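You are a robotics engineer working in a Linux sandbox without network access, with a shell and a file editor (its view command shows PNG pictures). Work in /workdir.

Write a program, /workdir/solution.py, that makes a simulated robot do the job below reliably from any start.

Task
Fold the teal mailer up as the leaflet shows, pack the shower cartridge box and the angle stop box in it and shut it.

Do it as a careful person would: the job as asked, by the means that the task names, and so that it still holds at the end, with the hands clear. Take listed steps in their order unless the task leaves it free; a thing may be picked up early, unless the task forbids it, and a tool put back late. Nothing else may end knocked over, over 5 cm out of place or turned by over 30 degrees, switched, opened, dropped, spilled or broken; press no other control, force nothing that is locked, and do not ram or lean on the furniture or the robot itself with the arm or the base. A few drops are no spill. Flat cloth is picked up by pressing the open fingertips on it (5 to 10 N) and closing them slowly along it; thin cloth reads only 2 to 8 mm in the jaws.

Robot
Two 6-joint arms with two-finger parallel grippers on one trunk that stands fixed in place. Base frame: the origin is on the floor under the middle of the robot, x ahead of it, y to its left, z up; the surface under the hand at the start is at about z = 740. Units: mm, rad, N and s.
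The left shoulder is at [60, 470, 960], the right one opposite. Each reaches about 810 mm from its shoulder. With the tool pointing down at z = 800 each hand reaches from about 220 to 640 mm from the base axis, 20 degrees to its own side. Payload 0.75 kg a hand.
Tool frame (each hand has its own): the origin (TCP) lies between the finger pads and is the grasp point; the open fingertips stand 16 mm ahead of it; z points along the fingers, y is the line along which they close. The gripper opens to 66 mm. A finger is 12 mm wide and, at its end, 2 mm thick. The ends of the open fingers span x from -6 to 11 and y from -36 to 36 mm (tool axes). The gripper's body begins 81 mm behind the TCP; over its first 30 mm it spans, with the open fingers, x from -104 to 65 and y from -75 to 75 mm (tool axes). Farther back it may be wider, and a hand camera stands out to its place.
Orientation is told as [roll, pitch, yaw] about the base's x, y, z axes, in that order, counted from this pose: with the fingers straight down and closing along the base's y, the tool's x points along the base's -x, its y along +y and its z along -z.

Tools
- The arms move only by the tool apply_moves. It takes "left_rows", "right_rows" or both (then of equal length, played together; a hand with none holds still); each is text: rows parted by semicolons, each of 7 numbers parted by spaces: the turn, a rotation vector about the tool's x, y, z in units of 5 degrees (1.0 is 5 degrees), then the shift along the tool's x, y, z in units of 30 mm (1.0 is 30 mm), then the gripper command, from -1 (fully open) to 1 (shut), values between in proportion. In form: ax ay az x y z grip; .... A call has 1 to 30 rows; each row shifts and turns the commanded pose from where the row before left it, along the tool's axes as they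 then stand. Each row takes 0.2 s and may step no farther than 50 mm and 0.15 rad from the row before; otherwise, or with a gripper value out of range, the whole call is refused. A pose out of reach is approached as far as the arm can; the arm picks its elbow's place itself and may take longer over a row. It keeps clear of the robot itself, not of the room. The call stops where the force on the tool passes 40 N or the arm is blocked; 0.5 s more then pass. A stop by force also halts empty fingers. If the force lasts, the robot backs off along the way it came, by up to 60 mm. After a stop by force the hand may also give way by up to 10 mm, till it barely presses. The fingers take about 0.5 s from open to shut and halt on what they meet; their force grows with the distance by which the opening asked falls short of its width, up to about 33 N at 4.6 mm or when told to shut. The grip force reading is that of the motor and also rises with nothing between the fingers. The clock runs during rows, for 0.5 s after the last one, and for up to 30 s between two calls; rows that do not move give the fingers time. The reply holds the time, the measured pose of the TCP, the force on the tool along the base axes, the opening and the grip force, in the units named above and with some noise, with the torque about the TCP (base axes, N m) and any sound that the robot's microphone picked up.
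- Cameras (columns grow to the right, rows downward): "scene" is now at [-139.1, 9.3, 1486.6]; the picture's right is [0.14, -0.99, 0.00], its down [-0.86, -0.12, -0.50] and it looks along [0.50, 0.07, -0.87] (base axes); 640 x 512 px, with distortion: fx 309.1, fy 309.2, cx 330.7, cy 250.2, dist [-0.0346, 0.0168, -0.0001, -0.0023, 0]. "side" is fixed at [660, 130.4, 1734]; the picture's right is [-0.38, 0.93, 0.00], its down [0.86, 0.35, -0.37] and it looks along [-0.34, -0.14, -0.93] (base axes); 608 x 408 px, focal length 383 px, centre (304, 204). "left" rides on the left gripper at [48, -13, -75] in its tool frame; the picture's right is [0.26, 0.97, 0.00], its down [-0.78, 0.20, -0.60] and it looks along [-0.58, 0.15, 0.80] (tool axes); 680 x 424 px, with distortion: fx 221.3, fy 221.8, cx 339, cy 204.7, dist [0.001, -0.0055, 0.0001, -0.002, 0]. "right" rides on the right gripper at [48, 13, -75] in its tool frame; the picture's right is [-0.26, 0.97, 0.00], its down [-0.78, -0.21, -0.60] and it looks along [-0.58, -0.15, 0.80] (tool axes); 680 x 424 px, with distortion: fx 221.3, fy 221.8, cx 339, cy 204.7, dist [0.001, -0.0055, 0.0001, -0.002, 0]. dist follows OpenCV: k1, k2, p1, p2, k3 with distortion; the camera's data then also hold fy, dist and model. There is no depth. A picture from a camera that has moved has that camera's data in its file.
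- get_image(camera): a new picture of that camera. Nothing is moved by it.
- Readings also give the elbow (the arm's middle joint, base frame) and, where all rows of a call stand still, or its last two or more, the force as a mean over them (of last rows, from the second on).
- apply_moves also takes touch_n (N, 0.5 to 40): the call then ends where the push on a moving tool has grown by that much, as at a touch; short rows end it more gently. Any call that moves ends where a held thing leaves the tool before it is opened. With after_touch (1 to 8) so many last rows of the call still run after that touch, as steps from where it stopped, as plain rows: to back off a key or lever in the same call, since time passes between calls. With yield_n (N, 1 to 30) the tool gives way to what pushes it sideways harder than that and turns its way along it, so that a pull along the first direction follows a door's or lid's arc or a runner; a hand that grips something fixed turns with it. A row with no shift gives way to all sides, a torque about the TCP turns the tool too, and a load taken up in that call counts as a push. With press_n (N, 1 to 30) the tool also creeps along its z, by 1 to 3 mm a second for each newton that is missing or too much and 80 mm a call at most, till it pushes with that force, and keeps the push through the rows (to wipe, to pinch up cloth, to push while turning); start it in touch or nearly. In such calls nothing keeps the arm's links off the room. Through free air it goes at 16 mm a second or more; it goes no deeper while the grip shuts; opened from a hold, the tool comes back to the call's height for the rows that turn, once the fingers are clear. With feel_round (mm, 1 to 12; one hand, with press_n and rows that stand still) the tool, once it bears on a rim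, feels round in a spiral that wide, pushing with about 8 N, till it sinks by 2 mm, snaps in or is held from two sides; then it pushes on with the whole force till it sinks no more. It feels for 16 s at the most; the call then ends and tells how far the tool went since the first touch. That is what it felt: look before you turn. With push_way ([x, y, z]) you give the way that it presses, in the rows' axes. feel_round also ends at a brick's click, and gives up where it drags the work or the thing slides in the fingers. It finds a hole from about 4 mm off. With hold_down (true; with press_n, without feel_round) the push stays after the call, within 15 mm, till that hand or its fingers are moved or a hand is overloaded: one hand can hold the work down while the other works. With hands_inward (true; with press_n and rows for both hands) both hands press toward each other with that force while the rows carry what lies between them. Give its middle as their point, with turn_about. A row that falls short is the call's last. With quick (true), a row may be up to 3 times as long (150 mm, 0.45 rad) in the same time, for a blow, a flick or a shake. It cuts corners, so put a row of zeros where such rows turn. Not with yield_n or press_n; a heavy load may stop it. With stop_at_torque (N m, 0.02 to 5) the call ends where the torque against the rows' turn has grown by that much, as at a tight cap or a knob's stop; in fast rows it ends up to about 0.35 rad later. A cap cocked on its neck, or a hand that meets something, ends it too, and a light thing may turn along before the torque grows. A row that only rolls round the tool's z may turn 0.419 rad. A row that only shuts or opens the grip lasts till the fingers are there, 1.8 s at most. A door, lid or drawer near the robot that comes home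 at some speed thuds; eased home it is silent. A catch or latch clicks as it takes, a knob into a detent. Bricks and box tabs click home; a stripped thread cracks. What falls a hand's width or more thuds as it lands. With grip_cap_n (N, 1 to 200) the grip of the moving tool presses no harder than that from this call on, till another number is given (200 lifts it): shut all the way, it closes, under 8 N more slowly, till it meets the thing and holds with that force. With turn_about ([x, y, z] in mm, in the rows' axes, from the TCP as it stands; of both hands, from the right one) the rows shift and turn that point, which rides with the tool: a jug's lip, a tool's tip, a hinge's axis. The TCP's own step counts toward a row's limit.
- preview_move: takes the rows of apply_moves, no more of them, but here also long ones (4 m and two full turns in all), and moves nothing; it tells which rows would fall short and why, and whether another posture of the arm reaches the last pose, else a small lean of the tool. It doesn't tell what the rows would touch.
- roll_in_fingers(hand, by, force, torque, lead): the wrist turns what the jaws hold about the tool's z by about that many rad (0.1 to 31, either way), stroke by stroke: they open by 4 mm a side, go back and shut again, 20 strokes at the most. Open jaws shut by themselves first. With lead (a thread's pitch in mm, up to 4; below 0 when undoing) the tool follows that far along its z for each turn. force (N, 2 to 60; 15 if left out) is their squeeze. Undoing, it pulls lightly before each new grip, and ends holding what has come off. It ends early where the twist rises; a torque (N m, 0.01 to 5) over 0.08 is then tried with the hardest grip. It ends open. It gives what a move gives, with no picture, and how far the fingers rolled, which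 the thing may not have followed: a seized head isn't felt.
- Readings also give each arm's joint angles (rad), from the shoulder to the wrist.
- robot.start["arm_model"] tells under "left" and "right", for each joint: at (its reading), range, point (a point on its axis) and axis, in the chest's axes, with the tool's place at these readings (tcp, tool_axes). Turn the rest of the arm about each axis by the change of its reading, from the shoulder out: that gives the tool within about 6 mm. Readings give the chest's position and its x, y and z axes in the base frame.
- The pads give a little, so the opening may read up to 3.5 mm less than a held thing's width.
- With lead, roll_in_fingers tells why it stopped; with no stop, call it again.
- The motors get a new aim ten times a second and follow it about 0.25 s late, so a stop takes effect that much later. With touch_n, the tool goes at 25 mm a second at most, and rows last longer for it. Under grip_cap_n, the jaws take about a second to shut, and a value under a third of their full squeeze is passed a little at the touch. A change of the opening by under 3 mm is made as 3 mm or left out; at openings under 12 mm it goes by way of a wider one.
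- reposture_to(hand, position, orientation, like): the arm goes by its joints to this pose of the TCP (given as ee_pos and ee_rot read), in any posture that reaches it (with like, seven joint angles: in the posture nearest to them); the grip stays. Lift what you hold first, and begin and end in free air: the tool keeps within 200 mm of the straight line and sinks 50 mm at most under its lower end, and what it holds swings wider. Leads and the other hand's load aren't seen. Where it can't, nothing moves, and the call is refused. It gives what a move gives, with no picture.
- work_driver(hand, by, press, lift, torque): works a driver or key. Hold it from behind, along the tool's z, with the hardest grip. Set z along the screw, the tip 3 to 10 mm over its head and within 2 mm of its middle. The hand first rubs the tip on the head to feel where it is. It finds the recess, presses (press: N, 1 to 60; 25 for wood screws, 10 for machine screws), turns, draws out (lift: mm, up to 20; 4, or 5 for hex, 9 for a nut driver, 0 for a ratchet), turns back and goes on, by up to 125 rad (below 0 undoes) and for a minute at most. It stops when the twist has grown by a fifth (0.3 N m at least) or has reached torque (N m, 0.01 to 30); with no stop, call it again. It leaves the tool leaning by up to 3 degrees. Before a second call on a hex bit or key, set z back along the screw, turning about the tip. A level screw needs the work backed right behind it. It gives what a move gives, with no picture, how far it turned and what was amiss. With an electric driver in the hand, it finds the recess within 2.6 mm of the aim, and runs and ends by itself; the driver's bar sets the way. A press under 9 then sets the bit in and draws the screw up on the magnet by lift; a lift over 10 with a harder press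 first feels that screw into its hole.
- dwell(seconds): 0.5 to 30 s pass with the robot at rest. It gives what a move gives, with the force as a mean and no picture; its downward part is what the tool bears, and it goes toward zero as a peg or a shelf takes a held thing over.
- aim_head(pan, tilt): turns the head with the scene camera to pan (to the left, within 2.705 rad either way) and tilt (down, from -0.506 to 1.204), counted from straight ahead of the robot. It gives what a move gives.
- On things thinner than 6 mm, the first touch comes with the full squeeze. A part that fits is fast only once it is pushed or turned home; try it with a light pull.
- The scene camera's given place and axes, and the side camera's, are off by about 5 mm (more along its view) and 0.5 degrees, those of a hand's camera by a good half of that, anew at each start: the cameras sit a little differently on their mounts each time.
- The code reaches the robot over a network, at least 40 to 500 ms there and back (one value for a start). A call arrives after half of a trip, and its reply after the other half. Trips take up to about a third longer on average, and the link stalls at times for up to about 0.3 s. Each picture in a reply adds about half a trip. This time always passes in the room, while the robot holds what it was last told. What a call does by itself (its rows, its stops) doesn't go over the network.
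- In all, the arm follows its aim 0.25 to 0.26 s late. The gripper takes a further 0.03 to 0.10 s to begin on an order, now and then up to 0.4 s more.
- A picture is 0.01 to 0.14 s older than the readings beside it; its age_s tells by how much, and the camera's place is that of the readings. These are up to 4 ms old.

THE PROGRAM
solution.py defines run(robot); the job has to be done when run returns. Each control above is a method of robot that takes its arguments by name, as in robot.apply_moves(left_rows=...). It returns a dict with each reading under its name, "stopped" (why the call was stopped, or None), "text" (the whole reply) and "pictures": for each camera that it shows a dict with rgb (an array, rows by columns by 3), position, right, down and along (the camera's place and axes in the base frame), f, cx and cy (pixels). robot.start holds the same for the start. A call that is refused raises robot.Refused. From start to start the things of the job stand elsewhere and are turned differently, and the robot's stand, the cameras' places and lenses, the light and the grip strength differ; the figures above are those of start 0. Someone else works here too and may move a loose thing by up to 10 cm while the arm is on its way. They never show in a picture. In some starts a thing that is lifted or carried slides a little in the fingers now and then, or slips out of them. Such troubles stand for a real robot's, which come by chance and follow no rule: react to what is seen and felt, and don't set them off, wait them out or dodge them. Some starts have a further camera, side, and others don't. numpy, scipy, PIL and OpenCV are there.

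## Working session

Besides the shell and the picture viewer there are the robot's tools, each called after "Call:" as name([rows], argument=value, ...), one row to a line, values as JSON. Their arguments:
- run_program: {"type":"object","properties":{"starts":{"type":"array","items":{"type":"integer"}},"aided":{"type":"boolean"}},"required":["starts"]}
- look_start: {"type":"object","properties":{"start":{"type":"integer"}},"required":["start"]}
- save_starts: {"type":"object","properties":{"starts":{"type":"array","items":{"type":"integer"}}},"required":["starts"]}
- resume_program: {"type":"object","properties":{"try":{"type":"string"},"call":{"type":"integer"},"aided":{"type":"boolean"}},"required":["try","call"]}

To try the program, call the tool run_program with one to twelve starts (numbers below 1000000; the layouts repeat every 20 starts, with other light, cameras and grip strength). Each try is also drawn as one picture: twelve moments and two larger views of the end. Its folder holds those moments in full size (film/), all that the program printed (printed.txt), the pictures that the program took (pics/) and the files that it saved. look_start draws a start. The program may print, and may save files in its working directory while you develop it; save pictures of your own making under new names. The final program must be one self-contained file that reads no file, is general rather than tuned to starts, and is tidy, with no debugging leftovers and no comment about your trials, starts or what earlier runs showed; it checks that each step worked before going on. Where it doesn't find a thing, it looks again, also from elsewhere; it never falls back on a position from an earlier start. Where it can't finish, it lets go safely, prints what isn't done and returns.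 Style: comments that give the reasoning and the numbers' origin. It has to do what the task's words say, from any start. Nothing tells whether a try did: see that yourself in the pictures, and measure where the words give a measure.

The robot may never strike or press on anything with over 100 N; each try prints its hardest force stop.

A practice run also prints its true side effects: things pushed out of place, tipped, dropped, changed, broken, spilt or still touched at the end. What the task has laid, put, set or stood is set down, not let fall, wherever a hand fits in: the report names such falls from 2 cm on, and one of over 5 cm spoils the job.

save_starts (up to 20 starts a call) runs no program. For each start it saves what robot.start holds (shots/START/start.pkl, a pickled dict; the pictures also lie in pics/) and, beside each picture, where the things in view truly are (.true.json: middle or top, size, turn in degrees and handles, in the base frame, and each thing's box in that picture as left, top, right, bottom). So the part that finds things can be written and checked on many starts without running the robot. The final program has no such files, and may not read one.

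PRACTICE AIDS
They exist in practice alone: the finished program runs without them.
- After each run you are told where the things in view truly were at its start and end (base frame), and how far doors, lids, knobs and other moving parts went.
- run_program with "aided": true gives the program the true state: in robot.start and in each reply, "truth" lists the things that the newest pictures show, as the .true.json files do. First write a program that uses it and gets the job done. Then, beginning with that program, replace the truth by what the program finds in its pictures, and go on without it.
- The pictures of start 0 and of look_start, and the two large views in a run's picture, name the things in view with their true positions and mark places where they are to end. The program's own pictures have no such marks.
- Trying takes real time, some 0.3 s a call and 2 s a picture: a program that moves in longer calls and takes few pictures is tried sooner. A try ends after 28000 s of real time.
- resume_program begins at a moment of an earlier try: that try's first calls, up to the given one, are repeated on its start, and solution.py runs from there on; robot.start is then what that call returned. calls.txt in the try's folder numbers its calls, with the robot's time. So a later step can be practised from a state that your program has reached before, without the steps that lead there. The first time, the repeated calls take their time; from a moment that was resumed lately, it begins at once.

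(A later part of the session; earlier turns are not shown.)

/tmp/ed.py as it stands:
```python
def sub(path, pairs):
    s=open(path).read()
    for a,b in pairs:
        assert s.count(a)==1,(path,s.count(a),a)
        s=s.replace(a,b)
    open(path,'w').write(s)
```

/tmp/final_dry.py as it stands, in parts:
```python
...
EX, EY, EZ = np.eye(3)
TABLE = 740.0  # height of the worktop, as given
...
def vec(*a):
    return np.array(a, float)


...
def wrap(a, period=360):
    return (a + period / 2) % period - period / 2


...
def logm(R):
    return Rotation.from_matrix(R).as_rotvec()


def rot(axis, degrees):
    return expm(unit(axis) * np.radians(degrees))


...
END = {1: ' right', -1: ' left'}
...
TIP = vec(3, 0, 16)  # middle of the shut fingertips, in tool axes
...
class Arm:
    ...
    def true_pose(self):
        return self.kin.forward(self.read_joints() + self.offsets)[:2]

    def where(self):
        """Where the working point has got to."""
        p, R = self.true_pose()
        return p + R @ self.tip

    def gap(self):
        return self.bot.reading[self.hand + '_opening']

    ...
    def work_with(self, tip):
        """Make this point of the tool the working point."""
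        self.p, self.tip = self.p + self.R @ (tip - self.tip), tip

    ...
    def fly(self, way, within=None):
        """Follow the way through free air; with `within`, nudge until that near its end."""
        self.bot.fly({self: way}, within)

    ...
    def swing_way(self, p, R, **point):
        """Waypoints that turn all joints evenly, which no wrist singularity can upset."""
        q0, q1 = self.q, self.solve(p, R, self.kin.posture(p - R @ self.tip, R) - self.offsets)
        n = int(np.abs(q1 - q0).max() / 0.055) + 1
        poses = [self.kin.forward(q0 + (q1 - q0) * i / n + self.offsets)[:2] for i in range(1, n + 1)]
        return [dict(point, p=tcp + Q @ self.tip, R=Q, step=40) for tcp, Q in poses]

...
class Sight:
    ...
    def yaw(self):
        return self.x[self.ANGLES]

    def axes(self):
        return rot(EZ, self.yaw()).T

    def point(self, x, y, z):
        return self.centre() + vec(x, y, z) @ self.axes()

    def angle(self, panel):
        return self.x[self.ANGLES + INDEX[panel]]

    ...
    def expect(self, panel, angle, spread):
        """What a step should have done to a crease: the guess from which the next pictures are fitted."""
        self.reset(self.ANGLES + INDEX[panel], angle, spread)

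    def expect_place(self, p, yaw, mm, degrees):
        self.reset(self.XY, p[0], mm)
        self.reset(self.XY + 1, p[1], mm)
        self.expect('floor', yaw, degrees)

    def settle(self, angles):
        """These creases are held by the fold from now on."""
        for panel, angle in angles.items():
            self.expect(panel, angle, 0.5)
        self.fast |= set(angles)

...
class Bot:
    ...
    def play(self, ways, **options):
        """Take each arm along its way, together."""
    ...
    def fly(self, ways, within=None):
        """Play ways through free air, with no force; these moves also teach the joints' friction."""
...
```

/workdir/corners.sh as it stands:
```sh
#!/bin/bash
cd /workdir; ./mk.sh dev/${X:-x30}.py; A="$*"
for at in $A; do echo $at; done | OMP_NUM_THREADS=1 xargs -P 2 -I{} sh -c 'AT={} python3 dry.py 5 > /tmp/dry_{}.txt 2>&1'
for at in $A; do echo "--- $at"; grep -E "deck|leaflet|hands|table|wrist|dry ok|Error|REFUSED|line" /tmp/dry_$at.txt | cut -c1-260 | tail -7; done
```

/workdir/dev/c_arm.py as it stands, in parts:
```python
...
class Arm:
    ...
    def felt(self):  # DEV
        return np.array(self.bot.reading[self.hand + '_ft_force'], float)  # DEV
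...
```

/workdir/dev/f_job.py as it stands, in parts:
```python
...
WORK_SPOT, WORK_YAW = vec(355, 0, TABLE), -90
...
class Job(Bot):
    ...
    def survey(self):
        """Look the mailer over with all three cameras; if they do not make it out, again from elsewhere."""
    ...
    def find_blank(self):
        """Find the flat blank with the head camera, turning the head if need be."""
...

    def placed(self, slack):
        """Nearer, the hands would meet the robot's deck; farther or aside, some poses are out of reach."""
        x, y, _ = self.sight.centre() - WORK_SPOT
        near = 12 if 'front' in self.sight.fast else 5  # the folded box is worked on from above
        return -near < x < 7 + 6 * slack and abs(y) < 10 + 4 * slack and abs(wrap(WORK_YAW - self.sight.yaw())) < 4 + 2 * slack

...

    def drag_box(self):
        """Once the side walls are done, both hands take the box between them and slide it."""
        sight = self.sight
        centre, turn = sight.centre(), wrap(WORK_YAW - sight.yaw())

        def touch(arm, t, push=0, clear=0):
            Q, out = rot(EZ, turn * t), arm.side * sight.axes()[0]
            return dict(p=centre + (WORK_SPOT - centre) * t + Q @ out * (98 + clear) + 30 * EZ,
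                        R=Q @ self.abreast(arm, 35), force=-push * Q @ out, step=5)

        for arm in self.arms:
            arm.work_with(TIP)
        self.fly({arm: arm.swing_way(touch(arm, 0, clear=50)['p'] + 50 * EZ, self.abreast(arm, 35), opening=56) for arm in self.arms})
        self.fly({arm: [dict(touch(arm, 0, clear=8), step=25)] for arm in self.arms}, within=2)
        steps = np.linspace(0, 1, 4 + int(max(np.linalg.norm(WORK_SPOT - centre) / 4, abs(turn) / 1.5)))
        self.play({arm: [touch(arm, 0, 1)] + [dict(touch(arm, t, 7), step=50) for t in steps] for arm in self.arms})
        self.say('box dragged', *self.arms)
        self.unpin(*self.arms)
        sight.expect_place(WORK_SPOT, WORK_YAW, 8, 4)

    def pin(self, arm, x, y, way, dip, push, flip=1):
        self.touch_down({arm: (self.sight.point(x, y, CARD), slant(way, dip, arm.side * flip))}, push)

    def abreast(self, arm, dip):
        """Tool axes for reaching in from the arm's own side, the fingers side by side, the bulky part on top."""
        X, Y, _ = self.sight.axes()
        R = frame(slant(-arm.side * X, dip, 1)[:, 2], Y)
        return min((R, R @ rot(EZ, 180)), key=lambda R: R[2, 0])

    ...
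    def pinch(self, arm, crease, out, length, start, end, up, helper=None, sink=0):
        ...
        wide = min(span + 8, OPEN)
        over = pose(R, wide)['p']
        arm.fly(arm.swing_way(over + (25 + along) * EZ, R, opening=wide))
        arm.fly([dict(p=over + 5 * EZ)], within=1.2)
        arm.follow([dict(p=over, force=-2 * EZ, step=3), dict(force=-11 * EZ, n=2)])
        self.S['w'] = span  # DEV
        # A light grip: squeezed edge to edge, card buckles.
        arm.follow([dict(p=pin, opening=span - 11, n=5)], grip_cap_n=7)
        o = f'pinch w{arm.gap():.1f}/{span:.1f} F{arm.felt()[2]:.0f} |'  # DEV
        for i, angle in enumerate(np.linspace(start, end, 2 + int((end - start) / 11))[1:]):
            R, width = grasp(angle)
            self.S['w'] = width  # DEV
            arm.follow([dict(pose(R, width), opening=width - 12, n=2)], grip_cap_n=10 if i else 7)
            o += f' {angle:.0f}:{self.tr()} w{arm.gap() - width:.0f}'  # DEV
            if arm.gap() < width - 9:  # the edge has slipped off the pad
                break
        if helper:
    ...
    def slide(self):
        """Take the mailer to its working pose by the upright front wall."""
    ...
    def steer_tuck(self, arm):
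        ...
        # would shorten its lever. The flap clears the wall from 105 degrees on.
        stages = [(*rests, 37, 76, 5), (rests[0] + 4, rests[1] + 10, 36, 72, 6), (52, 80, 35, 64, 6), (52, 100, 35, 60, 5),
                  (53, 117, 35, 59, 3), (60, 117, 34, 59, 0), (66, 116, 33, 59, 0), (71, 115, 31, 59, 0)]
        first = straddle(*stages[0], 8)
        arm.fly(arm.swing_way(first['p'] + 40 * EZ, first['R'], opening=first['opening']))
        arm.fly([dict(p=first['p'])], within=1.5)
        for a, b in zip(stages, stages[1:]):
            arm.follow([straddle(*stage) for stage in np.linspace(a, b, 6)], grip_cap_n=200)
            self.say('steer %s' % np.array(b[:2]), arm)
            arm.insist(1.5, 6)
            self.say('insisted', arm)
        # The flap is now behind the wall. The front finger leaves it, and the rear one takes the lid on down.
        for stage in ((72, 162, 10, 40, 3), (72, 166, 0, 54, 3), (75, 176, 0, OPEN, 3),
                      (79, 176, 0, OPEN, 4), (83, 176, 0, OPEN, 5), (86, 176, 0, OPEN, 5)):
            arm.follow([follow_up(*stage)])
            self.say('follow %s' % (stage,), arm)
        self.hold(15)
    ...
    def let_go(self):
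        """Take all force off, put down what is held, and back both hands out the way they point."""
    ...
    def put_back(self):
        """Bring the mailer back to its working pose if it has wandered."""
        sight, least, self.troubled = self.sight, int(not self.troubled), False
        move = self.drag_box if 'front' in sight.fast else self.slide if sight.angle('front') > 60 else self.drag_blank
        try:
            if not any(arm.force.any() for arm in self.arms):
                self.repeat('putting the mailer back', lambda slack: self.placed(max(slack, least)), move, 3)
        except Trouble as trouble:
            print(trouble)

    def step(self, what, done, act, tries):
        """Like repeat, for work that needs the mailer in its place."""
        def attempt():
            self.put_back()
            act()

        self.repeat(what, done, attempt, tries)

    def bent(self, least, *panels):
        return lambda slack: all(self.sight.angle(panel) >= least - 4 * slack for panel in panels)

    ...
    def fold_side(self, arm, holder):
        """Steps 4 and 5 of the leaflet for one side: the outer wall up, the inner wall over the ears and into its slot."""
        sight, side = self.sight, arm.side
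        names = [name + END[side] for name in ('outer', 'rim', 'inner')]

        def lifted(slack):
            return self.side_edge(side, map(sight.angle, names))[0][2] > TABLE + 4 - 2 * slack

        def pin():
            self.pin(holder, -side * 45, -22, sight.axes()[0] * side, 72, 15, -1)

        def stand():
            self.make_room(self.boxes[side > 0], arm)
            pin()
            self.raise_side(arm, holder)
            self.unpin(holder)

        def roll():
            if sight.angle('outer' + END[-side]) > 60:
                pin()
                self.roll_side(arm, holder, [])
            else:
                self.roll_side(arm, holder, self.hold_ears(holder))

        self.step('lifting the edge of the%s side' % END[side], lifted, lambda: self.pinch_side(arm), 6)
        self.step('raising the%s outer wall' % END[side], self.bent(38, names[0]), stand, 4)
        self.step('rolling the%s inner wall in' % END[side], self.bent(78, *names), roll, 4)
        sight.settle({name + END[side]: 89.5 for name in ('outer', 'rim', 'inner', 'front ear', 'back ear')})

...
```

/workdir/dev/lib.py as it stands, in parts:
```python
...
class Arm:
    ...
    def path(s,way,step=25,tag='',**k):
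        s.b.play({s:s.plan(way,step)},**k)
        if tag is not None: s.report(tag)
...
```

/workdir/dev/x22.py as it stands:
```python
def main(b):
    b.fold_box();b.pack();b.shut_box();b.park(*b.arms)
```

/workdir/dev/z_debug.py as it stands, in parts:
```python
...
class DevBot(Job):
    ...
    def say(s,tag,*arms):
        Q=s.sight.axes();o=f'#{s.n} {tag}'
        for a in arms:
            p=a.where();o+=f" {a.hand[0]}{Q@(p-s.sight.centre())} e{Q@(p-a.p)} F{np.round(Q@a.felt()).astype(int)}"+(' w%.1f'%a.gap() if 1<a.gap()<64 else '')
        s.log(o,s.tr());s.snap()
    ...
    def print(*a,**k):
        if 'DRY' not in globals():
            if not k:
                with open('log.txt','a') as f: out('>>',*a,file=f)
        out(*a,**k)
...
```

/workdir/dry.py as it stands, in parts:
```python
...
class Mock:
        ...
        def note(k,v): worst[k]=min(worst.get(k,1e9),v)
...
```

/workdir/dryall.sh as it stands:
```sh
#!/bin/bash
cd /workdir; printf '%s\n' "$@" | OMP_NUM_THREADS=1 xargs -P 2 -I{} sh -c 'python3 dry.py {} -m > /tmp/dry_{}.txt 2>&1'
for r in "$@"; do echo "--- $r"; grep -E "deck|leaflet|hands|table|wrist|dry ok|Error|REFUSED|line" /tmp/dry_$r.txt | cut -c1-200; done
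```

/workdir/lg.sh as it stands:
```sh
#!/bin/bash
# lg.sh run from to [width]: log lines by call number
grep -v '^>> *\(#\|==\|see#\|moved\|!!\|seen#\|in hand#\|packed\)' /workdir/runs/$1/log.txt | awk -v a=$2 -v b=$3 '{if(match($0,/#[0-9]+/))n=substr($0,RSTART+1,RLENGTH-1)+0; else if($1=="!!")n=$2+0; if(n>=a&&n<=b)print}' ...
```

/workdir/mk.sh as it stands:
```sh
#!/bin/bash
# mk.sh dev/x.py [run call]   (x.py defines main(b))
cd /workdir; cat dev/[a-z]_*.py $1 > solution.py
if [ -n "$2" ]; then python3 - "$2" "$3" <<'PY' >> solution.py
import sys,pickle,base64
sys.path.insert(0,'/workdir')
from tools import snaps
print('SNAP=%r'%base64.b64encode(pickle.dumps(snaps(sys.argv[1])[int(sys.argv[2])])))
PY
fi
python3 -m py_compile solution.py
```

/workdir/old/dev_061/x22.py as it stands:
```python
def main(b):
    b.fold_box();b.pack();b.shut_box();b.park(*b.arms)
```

```bash
cd /workdir && cat dry.py
```

```text
"""dry.py START [-v]: runs solution.py on an ideal robot; reports reach and clearances"""
import sys,os,io,contextlib,traceback,base64
sys.path.insert(0,'/workdir')
from tools import *
os.makedirs('/tmp/dry',exist_ok=True);os.chdir('/workdir')
sn=int(sys.argv[1]);st=start(sn);st['truth']=list(truth(sn).values())
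G={'DRY':True};exec(compile(open(os.environ.get('FILE','solution.py')).read(),'solution.py','exec'),G);os.chdir('/tmp/dry')
if os.path.exists('state.pkl'): os.remove('state.pkl')
from scipy.spatial.transform import Rotation as Rot
R0=np.diag([-1.,1,-1])
def hull(w):
    o=[]
    for s in(-1,1):
        for z,r in((12,3),(2,5),(-12,8),(-28,11),(-46,14),(-66,16)): o.append((3,s*(w/2+r),z,r))
    for y in(-57,-28,0,28,57): o.append((0,y,-98,20))
    o+=[(-45,0,-112,22),(-80,0,-112,26),(35,0,-88,14),(48,0,-80,18),(0,0,-130,32),(0,0,-165,30),(0,0,-200,34)]
    return np.array(o,float)
def paneldist(c,R,t,poly):
    q=(c-t)@R;P=np.array(poly,np.float32)
    d=np.array([-cv2.pointPolygonTest(P,(float(a),float(b)),True) for a,b in q[:,:2]]).clip(0)
    return np.hypot(d,(np.abs(q[:,2]-1.5)-1.5).clip(0))
def find(self,views,least,anywhere=False):
    if anywhere: m=self.bot.T['teal mailer'];self.expect_place(m['centre'],m['yaw'],1,1)
    return True
def bfind(self,view):
    self.misfit=0
    if self.p is None: t=truth(sn)[self.name];self.p,self.R=np.array(t['centre']),G['rot'](G['EZ'],t['yaw'])
    return True
G['Sight'].find=find;G['Sight'].view=lambda s,c:s.bot.picture(c);G['Sight'].calibrate=lambda s,c:True;G['Sight'].confirms=lambda s,v:True
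G['Box'].find=bfind;G['Box'].find_held=lambda *a:True;G['Box'].lies_within=lambda s,v,sp:np.linalg.norm(s.p-sp.mean(0))<70
_sd=G['Job'].set_down
def sd(s,arm,spot):
    b=arm.load;_sd(s,arm,spot);b.p=spot+b.size[2]/2*G['EZ'];b.R=G['frame'](G['EZ'],arm.R[:,1])
G['Job'].set_down=sd
LOW=np.full((80,120),200.)
def stamp(p,R,w):
    F=[(G['FINGER']+G['EY']*w/2)*G['vec'](1,k,1) for k in(1,-1)]
    for b in F+G['BODY']:
        c=p+b@R.T
        if c[:,2].min()<790:
            c=(c[:,None,None]+(c[None,:,None]-c[:,None,None])*np.linspace(0,1,14)[:,None]).reshape(-1,3)
            np.minimum.at(LOW,((c[:,0]/10).astype(int).clip(0,79),(c[:,1]/10+60).astype(int).clip(0,119)),c[:,2]-740)
class Mock:
    class Refused(Exception): pass
    def __init__(s):
        s.start=st;s.r={k:v for k,v in st.items() if k not in('pictures','truth')};s.a={};s.n=0;d=None
        if 'SNAP' in G:
            d=pickle.loads(base64.b64decode(G['SNAP']));s.r=dict(d['bot']['reading']);s.start=s.r;s.n=d['n']
        for i,h in enumerate(('left','right')):
            s.a[h]=dict(p=np.array(s.r[h+'_ee_pos']),R=Rot.from_euler('xyz',s.r[h+'_ee_rot']).as_matrix()@R0,w=s.r[h+'_opening'],k=G['Kinematics'](st,h),q=np.array(s.r[h+'_joint angles'])[G['JOINTS']])
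            if d: s.a[h].update(p=d['parts'][i]['sent'][0],R=d['parts'][i]['sent'][1])
            s.a[h]['qm']=s.a[h]['q'].copy()
    def apply_moves(s,**k):
        s.n+=1
        rows={h:[list(map(float,r.split())) for r in k[h+'_rows'].split(';')] for h in s.a if h+'_rows' in k}
        n=len(next(iter(rows.values())));worst={};PR,Pt,_,_=s.bot.sight.panels()
        flying=any(f.name=='fly' for f in traceback.extract_stack()) and not s.bot.S.get('held')
        def note(k,v): worst[k]=min(worst.get(k,1e9),v)
        for i in range(n):
            C={}
            for h,a in s.a.items():
                arm=s.bot.arm(h)
                if h in rows:
                    r=np.array(rows[h][i])
                    if np.linalg.norm(r[:3])*np.radians(5)>.15 or np.linalg.norm(r[3:6])*30>50: print('REFUSED',s.n,r,file=sys.stderr)
                    a['p']=a['p']+a['R']@r[3:6]*30;a['R']=a['R']@G['expm'](np.radians(r[:3]*5));a['w']=max(33*(1-r[6]),s.bot.S.get('w',0))
                    q,e=a['k'].inverse(a['p'],a['R'],a['q'])
                    a['q']=q;q=q-arm.lag[:,0];a['qm']=np.clip(a['qm'],q-arm.lag[:,1],q+arm.lag[:,1])
                    if i==n-1 and arm.force.any(): a['qm']=arm.q.copy()
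                a['m']=a['k'].forward(a['qm'])[:2]
                p,R,_,pt=a['k'].forward(a['qm']+arm.offsets);H=hull(a['w'])
                low=min((p+R@[0,y*a['w']/2,16])[2] for y in(-1,1));p=p+[0,0,max(0,740-low)]
                c=p+H[:,:3]@R.T
                link=np.array([pt[2]+(pt[4]-pt[2])*t for t in np.linspace(0,.9,7)])
                C[h]=(np.r_[c,link],np.r_[H[:,3],[35]*7])
                if h in rows:
                    if '-m' in sys.argv and not any(f.name in('pick','put_in','put_aside') for f in traceback.extract_stack()): stamp(p,R,a['w'])
                    c,r=C[h];big=r>15
                    note(h+' table',(c[big,2]-r[big]-740).min()+6)
                    note(h+' deck',(np.hypot(np.maximum(c[:,0]-172,0),np.maximum(c[:,2]-835,0))-r).min())
                    note(h+' leaflet',(600+np.maximum(c[:,2]-740,0)*.3-c[:,0]-r).min())
                    note(h+' wrist',abs(np.degrees(a['q'][4])))
                    for nm,Q,t in zip(G['PANELS'],PR,Pt): note(h+' '+nm,(paneldist(c[big],Q,t,G['PANELS'][nm][3])-r[big]).min()+6)
                    if flying:
                        for nm,Q,t in zip(G['PANELS'],PR,Pt): note(h+' finger in flight '+nm,(paneldist(c[~big],Q,t,G['PANELS'][nm][3])-r[~big]).min()+13)
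            note('hands',(np.linalg.norm(C['left'][0][:,None]-C['right'][0],axis=2)-C['left'][1][:,None]-C['right'][1]).min())
        bad={k:int(v) for k,v in worst.items() if v<12}
        if bad: print('   ** CLOSE',s.n,[f.name+':%d'%f.lineno for f in traceback.extract_stack() if f.filename=='solution.py' and f.name not in('run','call','play','fly','follow','go')][-2:],bad,file=sys.stderr)
        s.r=dict(s.r,text='',stopped=None)
        for h,a in s.a.items():
            q=np.zeros(7);q[G['JOINTS']]=a['qm']
            s.r.update({h+'_ee_pos':a['m'][0],h+'_ee_rot':Rot.from_matrix(a['m'][1]@R0).as_euler('xyz'),h+'_opening':a['w'],h+'_joint angles':q})
        return s.r
    def dwell(s,**k): s.n+=1;return s.r
    def aim_head(s,**k): s.n+=1;return s.r
    def get_image(s,camera): s.n+=1;return dict(pictures={camera:st['pictures'].get(camera)})
out=io.StringIO()
try:
    with contextlib.redirect_stdout(out if '-v' not in sys.argv else sys.stdout): G['run'](Mock())
    print('dry ok',[l[:150] for l in out.getvalue().split('\n') if l.startswith(('TROUBLE','END')) or 'cannot' in l or 'whip' in l or 'clearly' in l])
except Exception: print(out.getvalue()[-400:]);print(traceback.format_exc()[-900:])
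if '-m' in sys.argv: np.save('/tmp/low%d.npy'%sn,LOW)
```

```bash
cd /workdir && cat > /tmp/e1.py <<'E'
import sys,re;sys.path.insert(0,'/tmp')
from ed import sub
s=open('dev/f_job.py').read()
a=s.index('    def drag_box(self):');b=s.index('    def pin(self')
s=s[:a]+'''    def push_box(self, spots, push, opening, shift, turn):
        """Shift and turn the folded box with both hands; spots gives each its place, tool axes and way of pushing."""
        centre = self.sight.centre()

        def touch(arm, t, force=0, clear=0):
            (p, R, way), Q = spots[arm], rot(EZ, turn * t)
            return dict(p=centre + shift * t + Q @ (p - clear * way - centre), R=Q @ R, force=force * Q @ way)

        for arm in self.arms:
            arm.work_with(TIP)
        self.fly({arm: arm.swing_way(p - 10 * way - 60 * R[:, 2] + 20 * EZ, R, opening=opening) for arm, (p, R, way) in spots.items()})
        self.fly({arm: [touch(arm, 0, clear=10)] for arm in self.arms}, within=2)
        steps = np.linspace(0, 1, 4 + int(max(np.linalg.norm(shift) / 4, abs(turn) / 1.5)))
        self.play({arm: [dict(touch(arm, 0, 1), n=2)] + [touch(arm, t, push) for t in steps] for arm in self.arms})
        self.say('box pushed', *self.arms)
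        self.fly({arm: [dict(touch(arm, 1, clear=6), n=2), dict(p=touch(arm, 1, clear=10)['p'] - 90 * arm.R[:, 2])] for arm in self.arms})
        self.sight.expect_place(centre + shift, self.sight.yaw() + turn, 8, 4)

    def move_box(self):
        """Fingertips slip along the finished walls, so the box is only ever pushed square-on."""
        sight = self.sight
        (ahead, aside, _), turn = WORK_SPOT - sight.centre(), wrap(WORK_YAW - sight.yaw())
        if abs(aside) > 6 or abs(turn) > 3:
            self.push_box({arm: (sight.point(arm.side * 98, 0, 30), self.abreast(arm, 35), -arm.side * sight.axes()[0])
                           for arm in self.arms}, 7, 56, aside * EY, turn)
        if abs(ahead) > 5:
            # Turned toward the wall, the fingers touch it with their tips. In front they stand
            # steep, clear of the robot's deck; behind they lie low, under the wings.
            way = np.sign(ahead)
            self.push_box({arm: (sight.point(arm.side * 78, -way * 57, 20), rot(EZ, -20 * way * arm.side) @ self.abreast(arm, 45 + 15 * way), way * EX)
                           for arm in self.arms}, 1, 0, ahead * EX, 0)

'''+s[b:]
open('dev/f_job.py','w').write(s)
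sub('dev/f_job.py',[("move = self.drag_box if","move = self.move_box if"),
("""        self.step('rolling the%s inner wall in' % END[side], self.bent(78, *names), roll, 4)
""","""        # The inner wall hardly shows, teal on teal. But only its tab in the slot keeps the outer wall
        # upright, which otherwise springs back to some 55 degrees.
        self.step('rolling the%s inner wall in' % END[side], self.bent(82, names[0]), roll, 4)
""")])
E
python3 /tmp/e1.py; cat > dev/x33.py <<'E'
import os
def main(b):
    b.find_blank()
    x,y,w=map(float,os.environ['AT'].split(','))
    s=b.sight;s.expect_place((x,y),-90+w,1,1)
    s.settle({n+e:89.5 for n in('outer','rim','inner','front ear','back ear') for e in END.values()});s.settle({'front':89.5,'back':89.5})
    b.survey();b.move_box();b.survey()
    s.expect_place((x,y),-90+w,1,1)
    for e in END.values(): s.settle({'wing'+e:91})
    s.expect('lid',48,1);s.expect('tuck',50,1);b.survey();b.move_box();b.survey()
E
X=x33 ./corners.sh 343,0,0 325,20,10 400,-20,-12 450,0,4; grep CLOSE /tmp/dry_400,-20,-12.txt | cut -c1-260
```

```text
--- 343,0,0
   ** CLOSE 8 ['move_box:1117', 'push_box:1099'] {'left wrist': 6, 'right wrist': 6}
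   ** CLOSE 9 ['move_box:1117', 'push_box:1101'] {'left wrist': 6, 'right wrist': 6}
   ** CLOSE 10 ['move_box:1117', 'push_box:1103'] {'left wrist': 7, 'left finger in flight front': 8, 'left finger in flight front ear left': 7, 'left finger in flight outer left': 5, 'left finger in flight rim left': 11, 'left finger in flight inner left': 8,
   ** CLOSE 20 ['move_box:1117', 'push_box:1099'] {'left wrist': 6, 'right wrist': 6}
   ** CLOSE 21 ['move_box:1117', 'push_box:1101'] {'left wrist': 6, 'right wrist': 6}
   ** CLOSE 22 ['move_box:1117', 'push_box:1103'] {'left wrist': 7, 'left finger in flight front': 8, 'left finger in flight front ear left': 7, 'left finger in flight outer left': 5, 'left finger in flight rim left': 11, 'left finger in flight inner left': 8,
dry ok ['END 26 M=(402 -22 741 y-88 t0)']
--- 325,20,10
dry ok ["TROUBLE the left wrist would whip round at [258.  78. 760.] ['move_box:1117', 'push_box:1099', 'fly:902', 'play:2001', 'play:863', 'plan:330', 'step_t", 'END 12 M=(402 -22 741 y-88 t0)']
--- 400,-20,-12
dry ok ['END 34 M=(402 -22 741 y-88 t0)']
--- 450,0,4
   ** CLOSE 11 ['move_box:1117', 'push_box:1098'] {'left leaflet': -2, 'right leaflet': -2}
dry ok ["TROUBLE the left hand cannot reach [517.  78. 760.] ['move_box:1117', 'push_box:1099', 'fly:902', 'play:2001', 'play:863', 'plan:330', 'step_to:339', ", 'END 11 M=(402 -22 741 y-88 t0)']
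   ** CLOSE 9 ['move_box:1111', 'push_box:1101'] {'right wing right': 2}
   ** CLOSE 10 ['move_box:1111', 'push_box:1103'] {'right finger in flight back': 6, 'right finger in flight front ear right': 10, 'right finger in flight back ear right': 7, 'right finger in flight wing right': 11, 'right finger in flight outer right': 7, 'ri
   ** CLOSE 13 ['move_box:1117', 'push_box:1101'] {'left wing left': 10, 'right wing right': 10}
   ** CLOSE 14 ['move_box:1117', 'push_box:1103'] {'left finger in flight back ear left': 8, 'left finger in flight outer left': 7, 'left finger in flight inner left': 8, 'right finger in flight back ear right': 8, 'right finger in flight outer right': 7, 'rig
   ** CLOSE 26 ['move_box:1111', 'push_box:1103'] {'right finger in flight back': 6, 'right finger in flight front ear right': 10, 'right finger in flight back ear right': 7, 'right finger in flight outer right': 7, 'right finger in flight rim right': 11, 'rig
   ** CLOSE 30 ['move_box:1117', 'push_box:1103'] {'left finger in flight back ear left': 8, 'left finger in flight outer left': 7, 'left finger in flight inner left': 8, 'right finger in flight back ear right': 8, 'right finger in flight outer right': 7, 'rig
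```

```bash
cd /workdir && cat > /tmp/e2.py <<'E'
import sys,re;sys.path.insert(0,'/tmp')
from ed import sub
sub('dev/f_job.py',[("""            # Turned toward the wall, the fingers touch it with their tips. In front they stand
            # steep, clear of the robot's deck; behind they lie low, under the wings.
            way = np.sign(ahead)
            self.push_box({arm: (sight.point(arm.side * 78, -way * 57, 20), rot(EZ, -20 * way * arm.side) @ self.abreast(arm, 45 + 15 * way), way * EX)
""","""            # The shut fingers take the corners of the front or back wall, low down, under the wings.
            way = np.sign(ahead)
            self.push_box({arm: (sight.point(arm.side * 83, -way * 58, 18), rot(EZ, -6 * way * arm.side) @ self.abreast(arm, 40), way * EX)
""")])
E
python3 /tmp/e2.py; X=x33 ./corners.sh 343,0,0 325,20,10 410,-20,-12 450,0,4 | grep -v "finger in flight" | cut -c1-200
```

```text
--- 343,0,0
dry ok ['END 26 M=(402 -22 741 y-88 t0)']
--- 325,20,10
   ** CLOSE 12 ['move_box:1116', 'push_box:1099'] {'left deck': 0, 'right deck': 0}
   ** CLOSE 13 ['move_box:1116', 'push_box:1101'] {'left deck': 5, 'right deck': 5}
   ** CLOSE 28 ['move_box:1116', 'push_box:1099'] {'left deck': 0, 'right deck': 0}
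   ** CLOSE 29 ['move_box:1116', 'push_box:1101'] {'left deck': 5, 'right deck': 5}
dry ok ['END 34 M=(402 -22 741 y-88 t0)']
--- 410,-20,-12
dry ok ['END 34 M=(402 -22 741 y-88 t0)']
--- 450,0,4
dry ok ['END 34 M=(402 -22 741 y-88 t0)']
```

```bash
cd /workdir && cat > dev/x35.py <<'E'
def main(b):
    global WORK_SPOT,WORK_YAW
    for e in END.values(): b.sight.settle({'wing'+e:91})
    for x,y,w in ((405,20,-80),(355,0,-90),(338,-5,-90),(355,0,-90)):
        WORK_SPOT,WORK_YAW=vec(x,y,TABLE),w
        try: b.move_box()
        except Trouble as e: print(e);b.let_go()
        WORK_SPOT,WORK_YAW=vec(355,0,TABLE),-90
        b.survey();b.note('to %d %d %d'%(x,y,w))
E
./mk.sh dev/x35.py 059_start311 574 && echo ok
```

```text
ok
```

Call:
resume_program(try="059_start311", call=574, aided=true)

```text
start 311: the program ran to its end; ended at 1753 s after 51 calls; force stops 0; side effects: none; picture: runs/063_start311/film.png
truly, at the start (base frame, mm): teal mailer middle [326.0, -75.0, 741.0], turned -74.0 degrees; shower cartridge box middle [273.0, 240.0, 757.0], turned -54.0 degrees; teal mailer inside top [329.0, -73.0, 743.0], turned -74.0 degrees; angle stop box middle [273.0, -314.0, 756.0], turned -64.0 degrees; teal mailer right inner wall middle [375.0, -243.0, 741.0], turned to 0.0 degrees (shut 90.0, open 0.0); teal mailer right wall top middle [367.0, -217.0, 741.0], turned to -0.0 degrees (shut 90.0, open 0.0); teal mailer right outer wall middle [359.0, -189.0, 741.0], turned to -0.0 degrees (shut 90.0, open 0.0); teal mailer right front ear middle [284.0, -203.0, 741.0], turned to -0.0 degrees (shut 90.0, open 0.0); teal mailer right back ear middle [429.0, -161.0, 741.0], turned to 0.0 degrees (shut 90.0, open 0.0); teal mailer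 left back ear middle [367.0, 54.0, 741.0], turned to 0.0 degrees (shut 90.0, open 0.0); teal mailer right lid wing middle [501.0, -128.0, 741.0], turned to 0.0 degrees (shut 90.0, open 0.0); teal mailer left wall top middle [284.0, 67.0, 741.0], turned to -0.0 degrees (shut 90.0, open 0.0); teal mailer left inner wall middle [277.0, 94.0, 741.0], turned to 0.0 degrees (shut 90.0, open 0.0); teal mailer left outer wall middle [292.0, 40.0, 741.0], turned to -0.0 degrees (shut 90.0, open 0.0); teal mailer front wall middle [252.0, -96.0, 741.0], turned to 0.0 degrees (shut 90.0, open 0.0); teal mailer left lid wing middle [445.0, 64.0, 741.0], turned to 0.0 degrees (shut 90.0, open 0.0)
truly, at the end (base frame, mm): teal mailer middle [353.0, 4.0, 741.0], turned -84.0 degrees; shower cartridge box middle [354.0, 36.0, 760.0], turned -89.0 degrees; teal mailer inside top [357.0, 4.0, 743.0], turned -84.0 degrees; angle stop box middle [363.0, -44.0, 759.0], turned -174.0 degrees; teal mailer left lid wing middle [346.0, 85.0, 816.0], turned to 91.1 degrees (shut 90.0, open 0.0); teal mailer right lid wing middle [364.0, -77.0, 816.0], turned to 91.1 degrees (shut 90.0, open 0.0); teal mailer left wall top middle [343.0, 93.0, 792.0], turned to 93.9 degrees (shut 90.0, open 0.0); teal mailer right wall top middle [363.0, -86.0, 792.0], turned to 93.7 degrees (shut 90.0, open 0.0); teal mailer tuck flap middle [313.0, -1.0, 863.0], turned to 50.2 degrees (shut 90.0, open 0.0); teal mailer right outer wall middle [363.0, -89.0, 767.0], turned to 89.5 degrees (shut 90.0, open 0.0); teal mailer left outer wall middle [343.0, 97.0, 767.0], turned to 89.5 degrees (shut 90.0, open 0.0); teal mailer right inner wall middle [362.0, -82.0, 767.0], turned to 85.5 degrees (shut 90.0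, open 0.0); teal mailer left inner wall middle [343.0, 89.0, 767.0], turned to 85.3 degrees (shut 90.0, open 0.0); teal mailer lid middle [369.0, 5.0, 829.0], turned to 43.3 degrees (shut 90.0, open 0.0); teal mailer front wall middle [301.0, -2.0, 767.0], turned to 89.6 degrees (shut 90.0, open 0.0); teal mailer back wall middle [404.0, 9.0, 767.0], turned to 90.5 degrees (shut 90.0, open 0.0)
truly, parts that move: teal mailer right inner wall turns from 90 (shut) to 0 (open) degrees: 0 at the start, 0 to 85.5 on the way, 85.5 at the end; teal mailer right wall top turns from 90 (shut) to 0 (open) degrees: -0 at the start, -0 to 95 on the way, 93.7 at the end; teal mailer right outer wall turns from 90 (shut) to 0 (open) degrees: -0 at the start, -0 to 90.5 on the way, 89.5 at the end; teal mailer right front ear turns from 90 (shut) to 0 (open) degrees: -0 at the start, -0 to -0 on the way, -0 at the end; teal mailer right back ear turns from 90 (shut) to 0 (open) degrees: 0 at the start, 0 to 0 on the way, 0 at the end; teal mailer left back ear turns from 90 (shut) to 0 (open) degrees: 0 at the start, 0 to 0 on the way, 0 at the end; teal mailer right lid wing turns from 90 (shut) to 0 (open) degrees: 0 at the start, 0 to 91.2 on the way, 91.1 at the end; teal mailer left wall top turns from 90 (shut) to 0 (open) degrees: -0 at the start, -0 to 94.8 on the way, 93.9 at the end
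the left hand cannot reach [275.  92. 758.]
a move fell short
a move fell short
a move fell short
a move fell short
#609 to 338 -5 -90:  (337 0 741 y-90 t0)
#625 to 355 0 -90: ir=86 back=90 lid=43 (353 4 741 y-84 t0)
END 625 ir=86 rr=94 or=90 fer=89 ber=89 bel=89 wr=91 rl=94 il=85 ol=90 front=90 wl=91 fel=89 back=90 lid=43 tuck=50 M=(353 4 741 y-84 t0)
```

```bash
cd /workdir; ./lg.sh 063_start311 574 720 230
```

```text
#578 box pushed l[-121.8 -13.4 31.9] e[0.4 2.6 1.9] F[-4 3 -3] w55.8 r[71.1 18.1 30.3] e[0. 1.7 0.3] F[9 -3 2] w55.4 ir=85 rr=94 rl=94 il=85 M=(358 18 742 y-80 t0)
 reach ['push_box:1099', 'fly:902', 'play:2000', 'play:863', 'plan:330'] [0.9, 0.52, 2.36, 2.7, 0.63, -3.01] left 0.0
>> the left hand cannot reach [275. 92. 758.]
 see#590 slr 375 0.66 d(-2.5 2.1 0.6)
== #590 to 405 20 -80: ir=85 rr=94 rl=94 il=85 back=91 lid=48 (358 18 741 y-80 t0)
 moved 595 teal mailer [358.0, 18.0, 741.0] [364.0, -1.0, 742.0] -80.0 -90.0
 moved 595 shower cartridge box [356.0, 51.0, 760.0] [368.0, 31.0, 760.0] -85.0 -94.0
 moved 595 angle stop box [369.0, -27.0, 759.0] [368.0, -48.0, 759.0] -170.0 -180.0
#595 box pushed l[-76.4 13.7 30.6] e[0.2 -0.7 0.6] F[-8 -2 2] w55.8 r[116.3 -18.6 30.4] e[0.2 3.2 0.4] F[4 2 -4] w56.2 lid=47 M=(364 -1 742 y-90 t0)
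 see#600 slr 371 0.74 d(-2.8 1.5 0.5)
== #600 to 355 0 -90: lid=47 (364 -1 741 y-90 t0)
 moved 604 teal mailer [364.0, -1.0, 741.0] [337.0, 0.0, 741.0] -90.0 -90.0
 moved 604 shower cartridge box [368.0, 31.0, 760.0] [342.0, 32.0, 760.0] -95.0 -96.0
 moved 604 angle stop box [368.0, -48.0, 759.0] [342.0, -48.0, 759.0] -180.0 180.0
#604 box pushed l[-85.8 36. 16.8] e[-2.6 1.3 -1.2] F[3 4 -4] r[83.6 35.9 16.3] e[0.8 1.1 -1.7] F[-2 4 -3] M=(337 0 741 y-90 t0)
 see#609 slr 320 0.77 d(-3.2 1.6 -0.4)
== #609 to 338 -5 -90: (337 0 741 y-90 t0)
!! 614 apply_moves right hand out of reach, approached as far as the arm can: row 1 (row 1: the arm would meet the robot's body; short by 4.0 mm and 0.017 rad)
>> a move fell short
!! 618 apply_moves right hand out of reach, approached as far as the arm can: row 1 (row 1: the arm would meet the robot's body; short by 4.0 mm and 0.017 rad)
>> a move fell short
!! 619 apply_moves right hand out of reach, approached as far as the arm can: row 1 (row 1: the arm would meet the robot's body; short by 16.0 mm and 0.017 rad)
>> a move fell short
!! 620 apply_moves right hand out of reach, approached as far as the arm can: row 1 (row 1: the arm would meet the robot's body; short by 29.0 mm and 0.017 rad)
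>> a move fell short
 moved 621 teal mailer [341.0, 0.0, 741.0] [353.0, 4.0, 741.0] -90.0 -84.0
 moved 621 angle stop box [345.0, -48.0, 759.0] [363.0, -44.0, 759.0] 180.0 -174.0
 see#625 slr 378 0.66 d(-2.5 1.4 0.6)
== #625 to 355 0 -90: ir=86 back=90 lid=43 (353 4 741 y-84 t0)
>> END 625 ir=86 rr=94 or=90 fer=89 ber=89 bel=89 wr=91 rl=94 il=85 ol=90 front=90 wl=91 fel=89 back=90 lid=43 tuck=50 M=(353 4 741 y-84 t0)
```

```bash
cd /workdir && for f in runs/05[789]_start*/log.txt; do awk -v f=${f:5:12} '/ seated /{s=1} /^== .*putting the mailer back/{print f, s?"folded":"open", substr($0,1,150)}' $f; done | tail -30
cat > /tmp/e3.py <<'E'
import sys,re;sys.path.insert(0,'/tmp')
from ed import sub
s=open('dev/f_job.py').read()
a=s.index('    def move_box(self):');b=s.index('    def pin(self')
s=s[:a]+'''    def move_box(self):
        """Fingertips slip along the finished walls, so the box is pushed square-on: from the sides, then from behind."""
        sight = self.sight
        (ahead, aside, _), turn = WORK_SPOT - sight.centre(), wrap(WORK_YAW - sight.yaw())
        if abs(aside) > 6 or abs(turn) > 3:
            self.push_box({arm: (sight.point(arm.side * 98, 0, 30), self.abreast(arm, 35), -arm.side * sight.axes()[0])
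                           for arm in self.arms}, 7, 56, aside * EY, turn)
        if ahead < -5:
            self.push_box({arm: (sight.point(arm.side * 83, 58, 18), rot(EZ, 6 * arm.side) @ self.abreast(arm, 40), -EX)
                           for arm in self.arms}, 1, 0, ahead * EX, 0)

'''+s[b:]
open('dev/f_job.py','w').write(s)
sub('dev/f_job.py',[("""        move = self.move_box if 'front' in sight.fast else self.slide if sight.angle('front') > 60 else self.drag_blank
""","""        move = self.move_box if self.covered() else self.slide if sight.angle('front') > 60 else self.drag_blank
"""),
("""        near = 12 if 'front' in self.sight.fast else 5  # the folded box is worked on from above
""","""        near = 35 if self.covered() else 12 if 'front' in self.sight.fast else 5  # the work moves up as the box grows
"""),
("""    def placed(self, slack):
""","""    def covered(self):
        \"\"\"Whether the lid or its flap hangs over the folded box.\"\"\"
        return 'front' in self.sight.fast and max(self.sight.angle('lid'), self.sight.angle('tuck')) > 25

    def placed(self, slack):
""")])
E
python3 /tmp/e3.py; cat > dev/x33.py <<'E'
import os
def main(b):
    b.find_blank()
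    x,y,w=map(float,os.environ['AT'].split(','))
    s=b.sight;s.expect_place((x,y),-90+w,1,1)
    s.settle({n+e:89.5 for n in('outer','rim','inner','front ear','back ear') for e in END.values()});s.settle({'front':89.5,'back':89.5})
    b.survey();b.slide();b.survey()
    s.expect_place((x,y),-90+w,1,1)
    for e in END.values(): s.settle({'wing'+e:91})
    b.survey();b.slide();b.survey()
    s.expect_place((x,y),-90+w,1,1)
    s.expect('lid',48,1);s.expect('tuck',50,1);b.survey();b.move_box();b.survey()
E
X=x33 ./corners.sh 343,0,0 325,20,10 410,-20,-12 400,20,4 >/dev/null; for f in 343,0,0 325,20,10 410,-20,-12 400,20,4; do echo == $f; grep -v "push_box.*finger in flight" /tmp/dry_$f.txt | cut -c1-210; done
```

```text
059_start314 folded == #573 putting the mailer back:  (281 -26 741 y-66 t0)
059_start314 folded == #588 putting the mailer back:  (281 -26 741 y-66 t0)
059_start314 folded == #603 putting the mailer back:  (281 -26 741 y-66 t0)
059_start314 folded == #618 putting the mailer back:  (281 -26 741 y-66 t0)
059_start314 folded == #654 putting the mailer back: il=85 (301 2 742 y-51 t0)
059_start314 folded == #670 putting the mailer back:  (301 2 742 y-51 t0)
059_start314 folded == #686 putting the mailer back:  (301 2 742 y-51 t0)
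059_start314 folded == #702 putting the mailer back:  (301 2 742 y-51 t0)
059_start314 folded == #745 putting the mailer back:  (301 2 741 y-51 t0)
059_start314 folded == #761 putting the mailer back:  (301 2 741 y-51 t0)
059_start314 folded == #777 putting the mailer back:  (301 2 741 y-51 t0)
059_start314 folded == #793 putting the mailer back:  (301 2 741 y-51 t0)
059_start314 folded == #833 putting the mailer back:  (301 2 742 y-51 t0)
059_start314 folded == #849 putting the mailer back:  (301 2 742 y-51 t0)
059_start314 folded == #865 putting the mailer back:  (301 2 742 y-51 t0)
059_start314 folded == #881 putting the mailer back:  (301 2 742 y-51 t0)
059_start314 folded == #942 putting the mailer back:  (317 11 742 y-62 t0)
059_start314 folded == #948 putting the mailer back:  (317 11 742 y-62 t0)
059_start314 folded == #954 putting the mailer back:  (317 11 742 y-62 t0)
059_start314 folded == #960 putting the mailer back:  (317 11 742 y-62 t0)
059_start314 folded == #984 putting the mailer back:  (333 -25 742 y-67 t0)
059_start314 folded == #990 putting the mailer back:  (333 -25 742 y-67 t0)
059_start314 folded == #996 putting the mailer back:  (333 -25 742 y-67 t0)
059_start314 folded == #1002 putting the mailer back:  (333 -25 742 y-67 t0)
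059_start314 folded == #1034 putting the mailer back:  (337 -32 742 y-68 t0)
059_start314 folded == #1047 putting the mailer back:  (337 -32 742 y-68 t0)
059_start314 folded == #1060 putting the mailer back:  (337 -32 742 y-68 t0)
059_start314 folded == #1073 putting the mailer back:  (337 -32 742 y-68 t0)
059_start316 open == #228 putting the mailer back: M=(359 -5 742 M=(359 -5 742 y-90 t0)
059_start316 open == #343 putting the mailer back: M=(363 -8 742 y-89 M=(363 -8 742 y-89 t0)
== 343,0,0
   ** CLOSE 10 ['main:2067', 'slide:1222'] {'left finger in flight front': 8}
   ** CLOSE 11 ['main:2067', 'slide:1224'] {'left finger in flight front': 9}
   ** CLOSE 23 ['main:2070', 'slide:1222'] {'left finger in flight front': 8}
   ** CLOSE 24 ['main:2070', 'slide:1224'] {'left finger in flight front': 9}
dry ok ['END 36 M=(402 -22 741 y-88 t0)']
== 325,20,10
   ** CLOSE 10 ['main:2067', 'slide:1222'] {'left lid': -1, 'left tuck': 1, 'left finger in flight front': 8}
   ** CLOSE 11 ['main:2067', 'slide:1224'] {'left lid': -1, 'left tuck': -1}
   ** CLOSE 20 ['slide:1221', 'hold_front:1209'] {'left finger in flight wing left': 10}
   ** CLOSE 23 ['main:2070', 'slide:1222'] {'left lid': -1, 'left tuck': 1, 'left finger in flight front': 8}
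   ** CLOSE 24 ['main:2070', 'slide:1224'] {'left lid': -1, 'left tuck': -1}
dry ok ['END 40 M=(402 -22 741 y-88 t0)']
== 410,-20,-12
   ** CLOSE 10 ['main:2067', 'slide:1222'] {'right finger in flight front': 8}
   ** CLOSE 23 ['main:2070', 'slide:1222'] {'right finger in flight front': 8}
dry ok ['END 44 M=(402 -22 741 y-88 t0)']
== 400,20,4
   ** CLOSE 10 ['main:2067', 'slide:1222'] {'left finger in flight front': 8}
   ** CLOSE 23 ['main:2070', 'slide:1222'] {'left finger in flight front': 8}
dry ok ['END 44 M=(402 -22 741 y-88 t0)']
```

```bash
cd /workdir && python3 - <<'E'
import sys;sys.path.insert(0,'/tmp')
from ed import sub
sub('dev/f_job.py',[("self.say('steer %s' % np.array(b[:2]), arm)","self.say('steer %s' % np.array(b[:2]), *self.arms)"),
("o = f'pinch w{arm.gap():.1f}/{span:.1f} F{arm.felt()[2]:.0f} |'","o = f'pinch s{sink} a{start:.1f} w{arm.gap():.1f}/{span:.1f} F{arm.felt()[2]:.0f} e{arm.where() - arm.p} r{np.degrees(logm(arm.true_pose()[1] @ arm.R.T))} |'")])
E
./mk.sh dev/x22.py && ./dryall.sh 17 2 | cut -c1-160
```

```text
--- 17
dry ok ['END 523 M=(425 -11 741 y143 t0)']
--- 2
dry ok ['END 511 M=(402 60 741 y-75 t0)']
```

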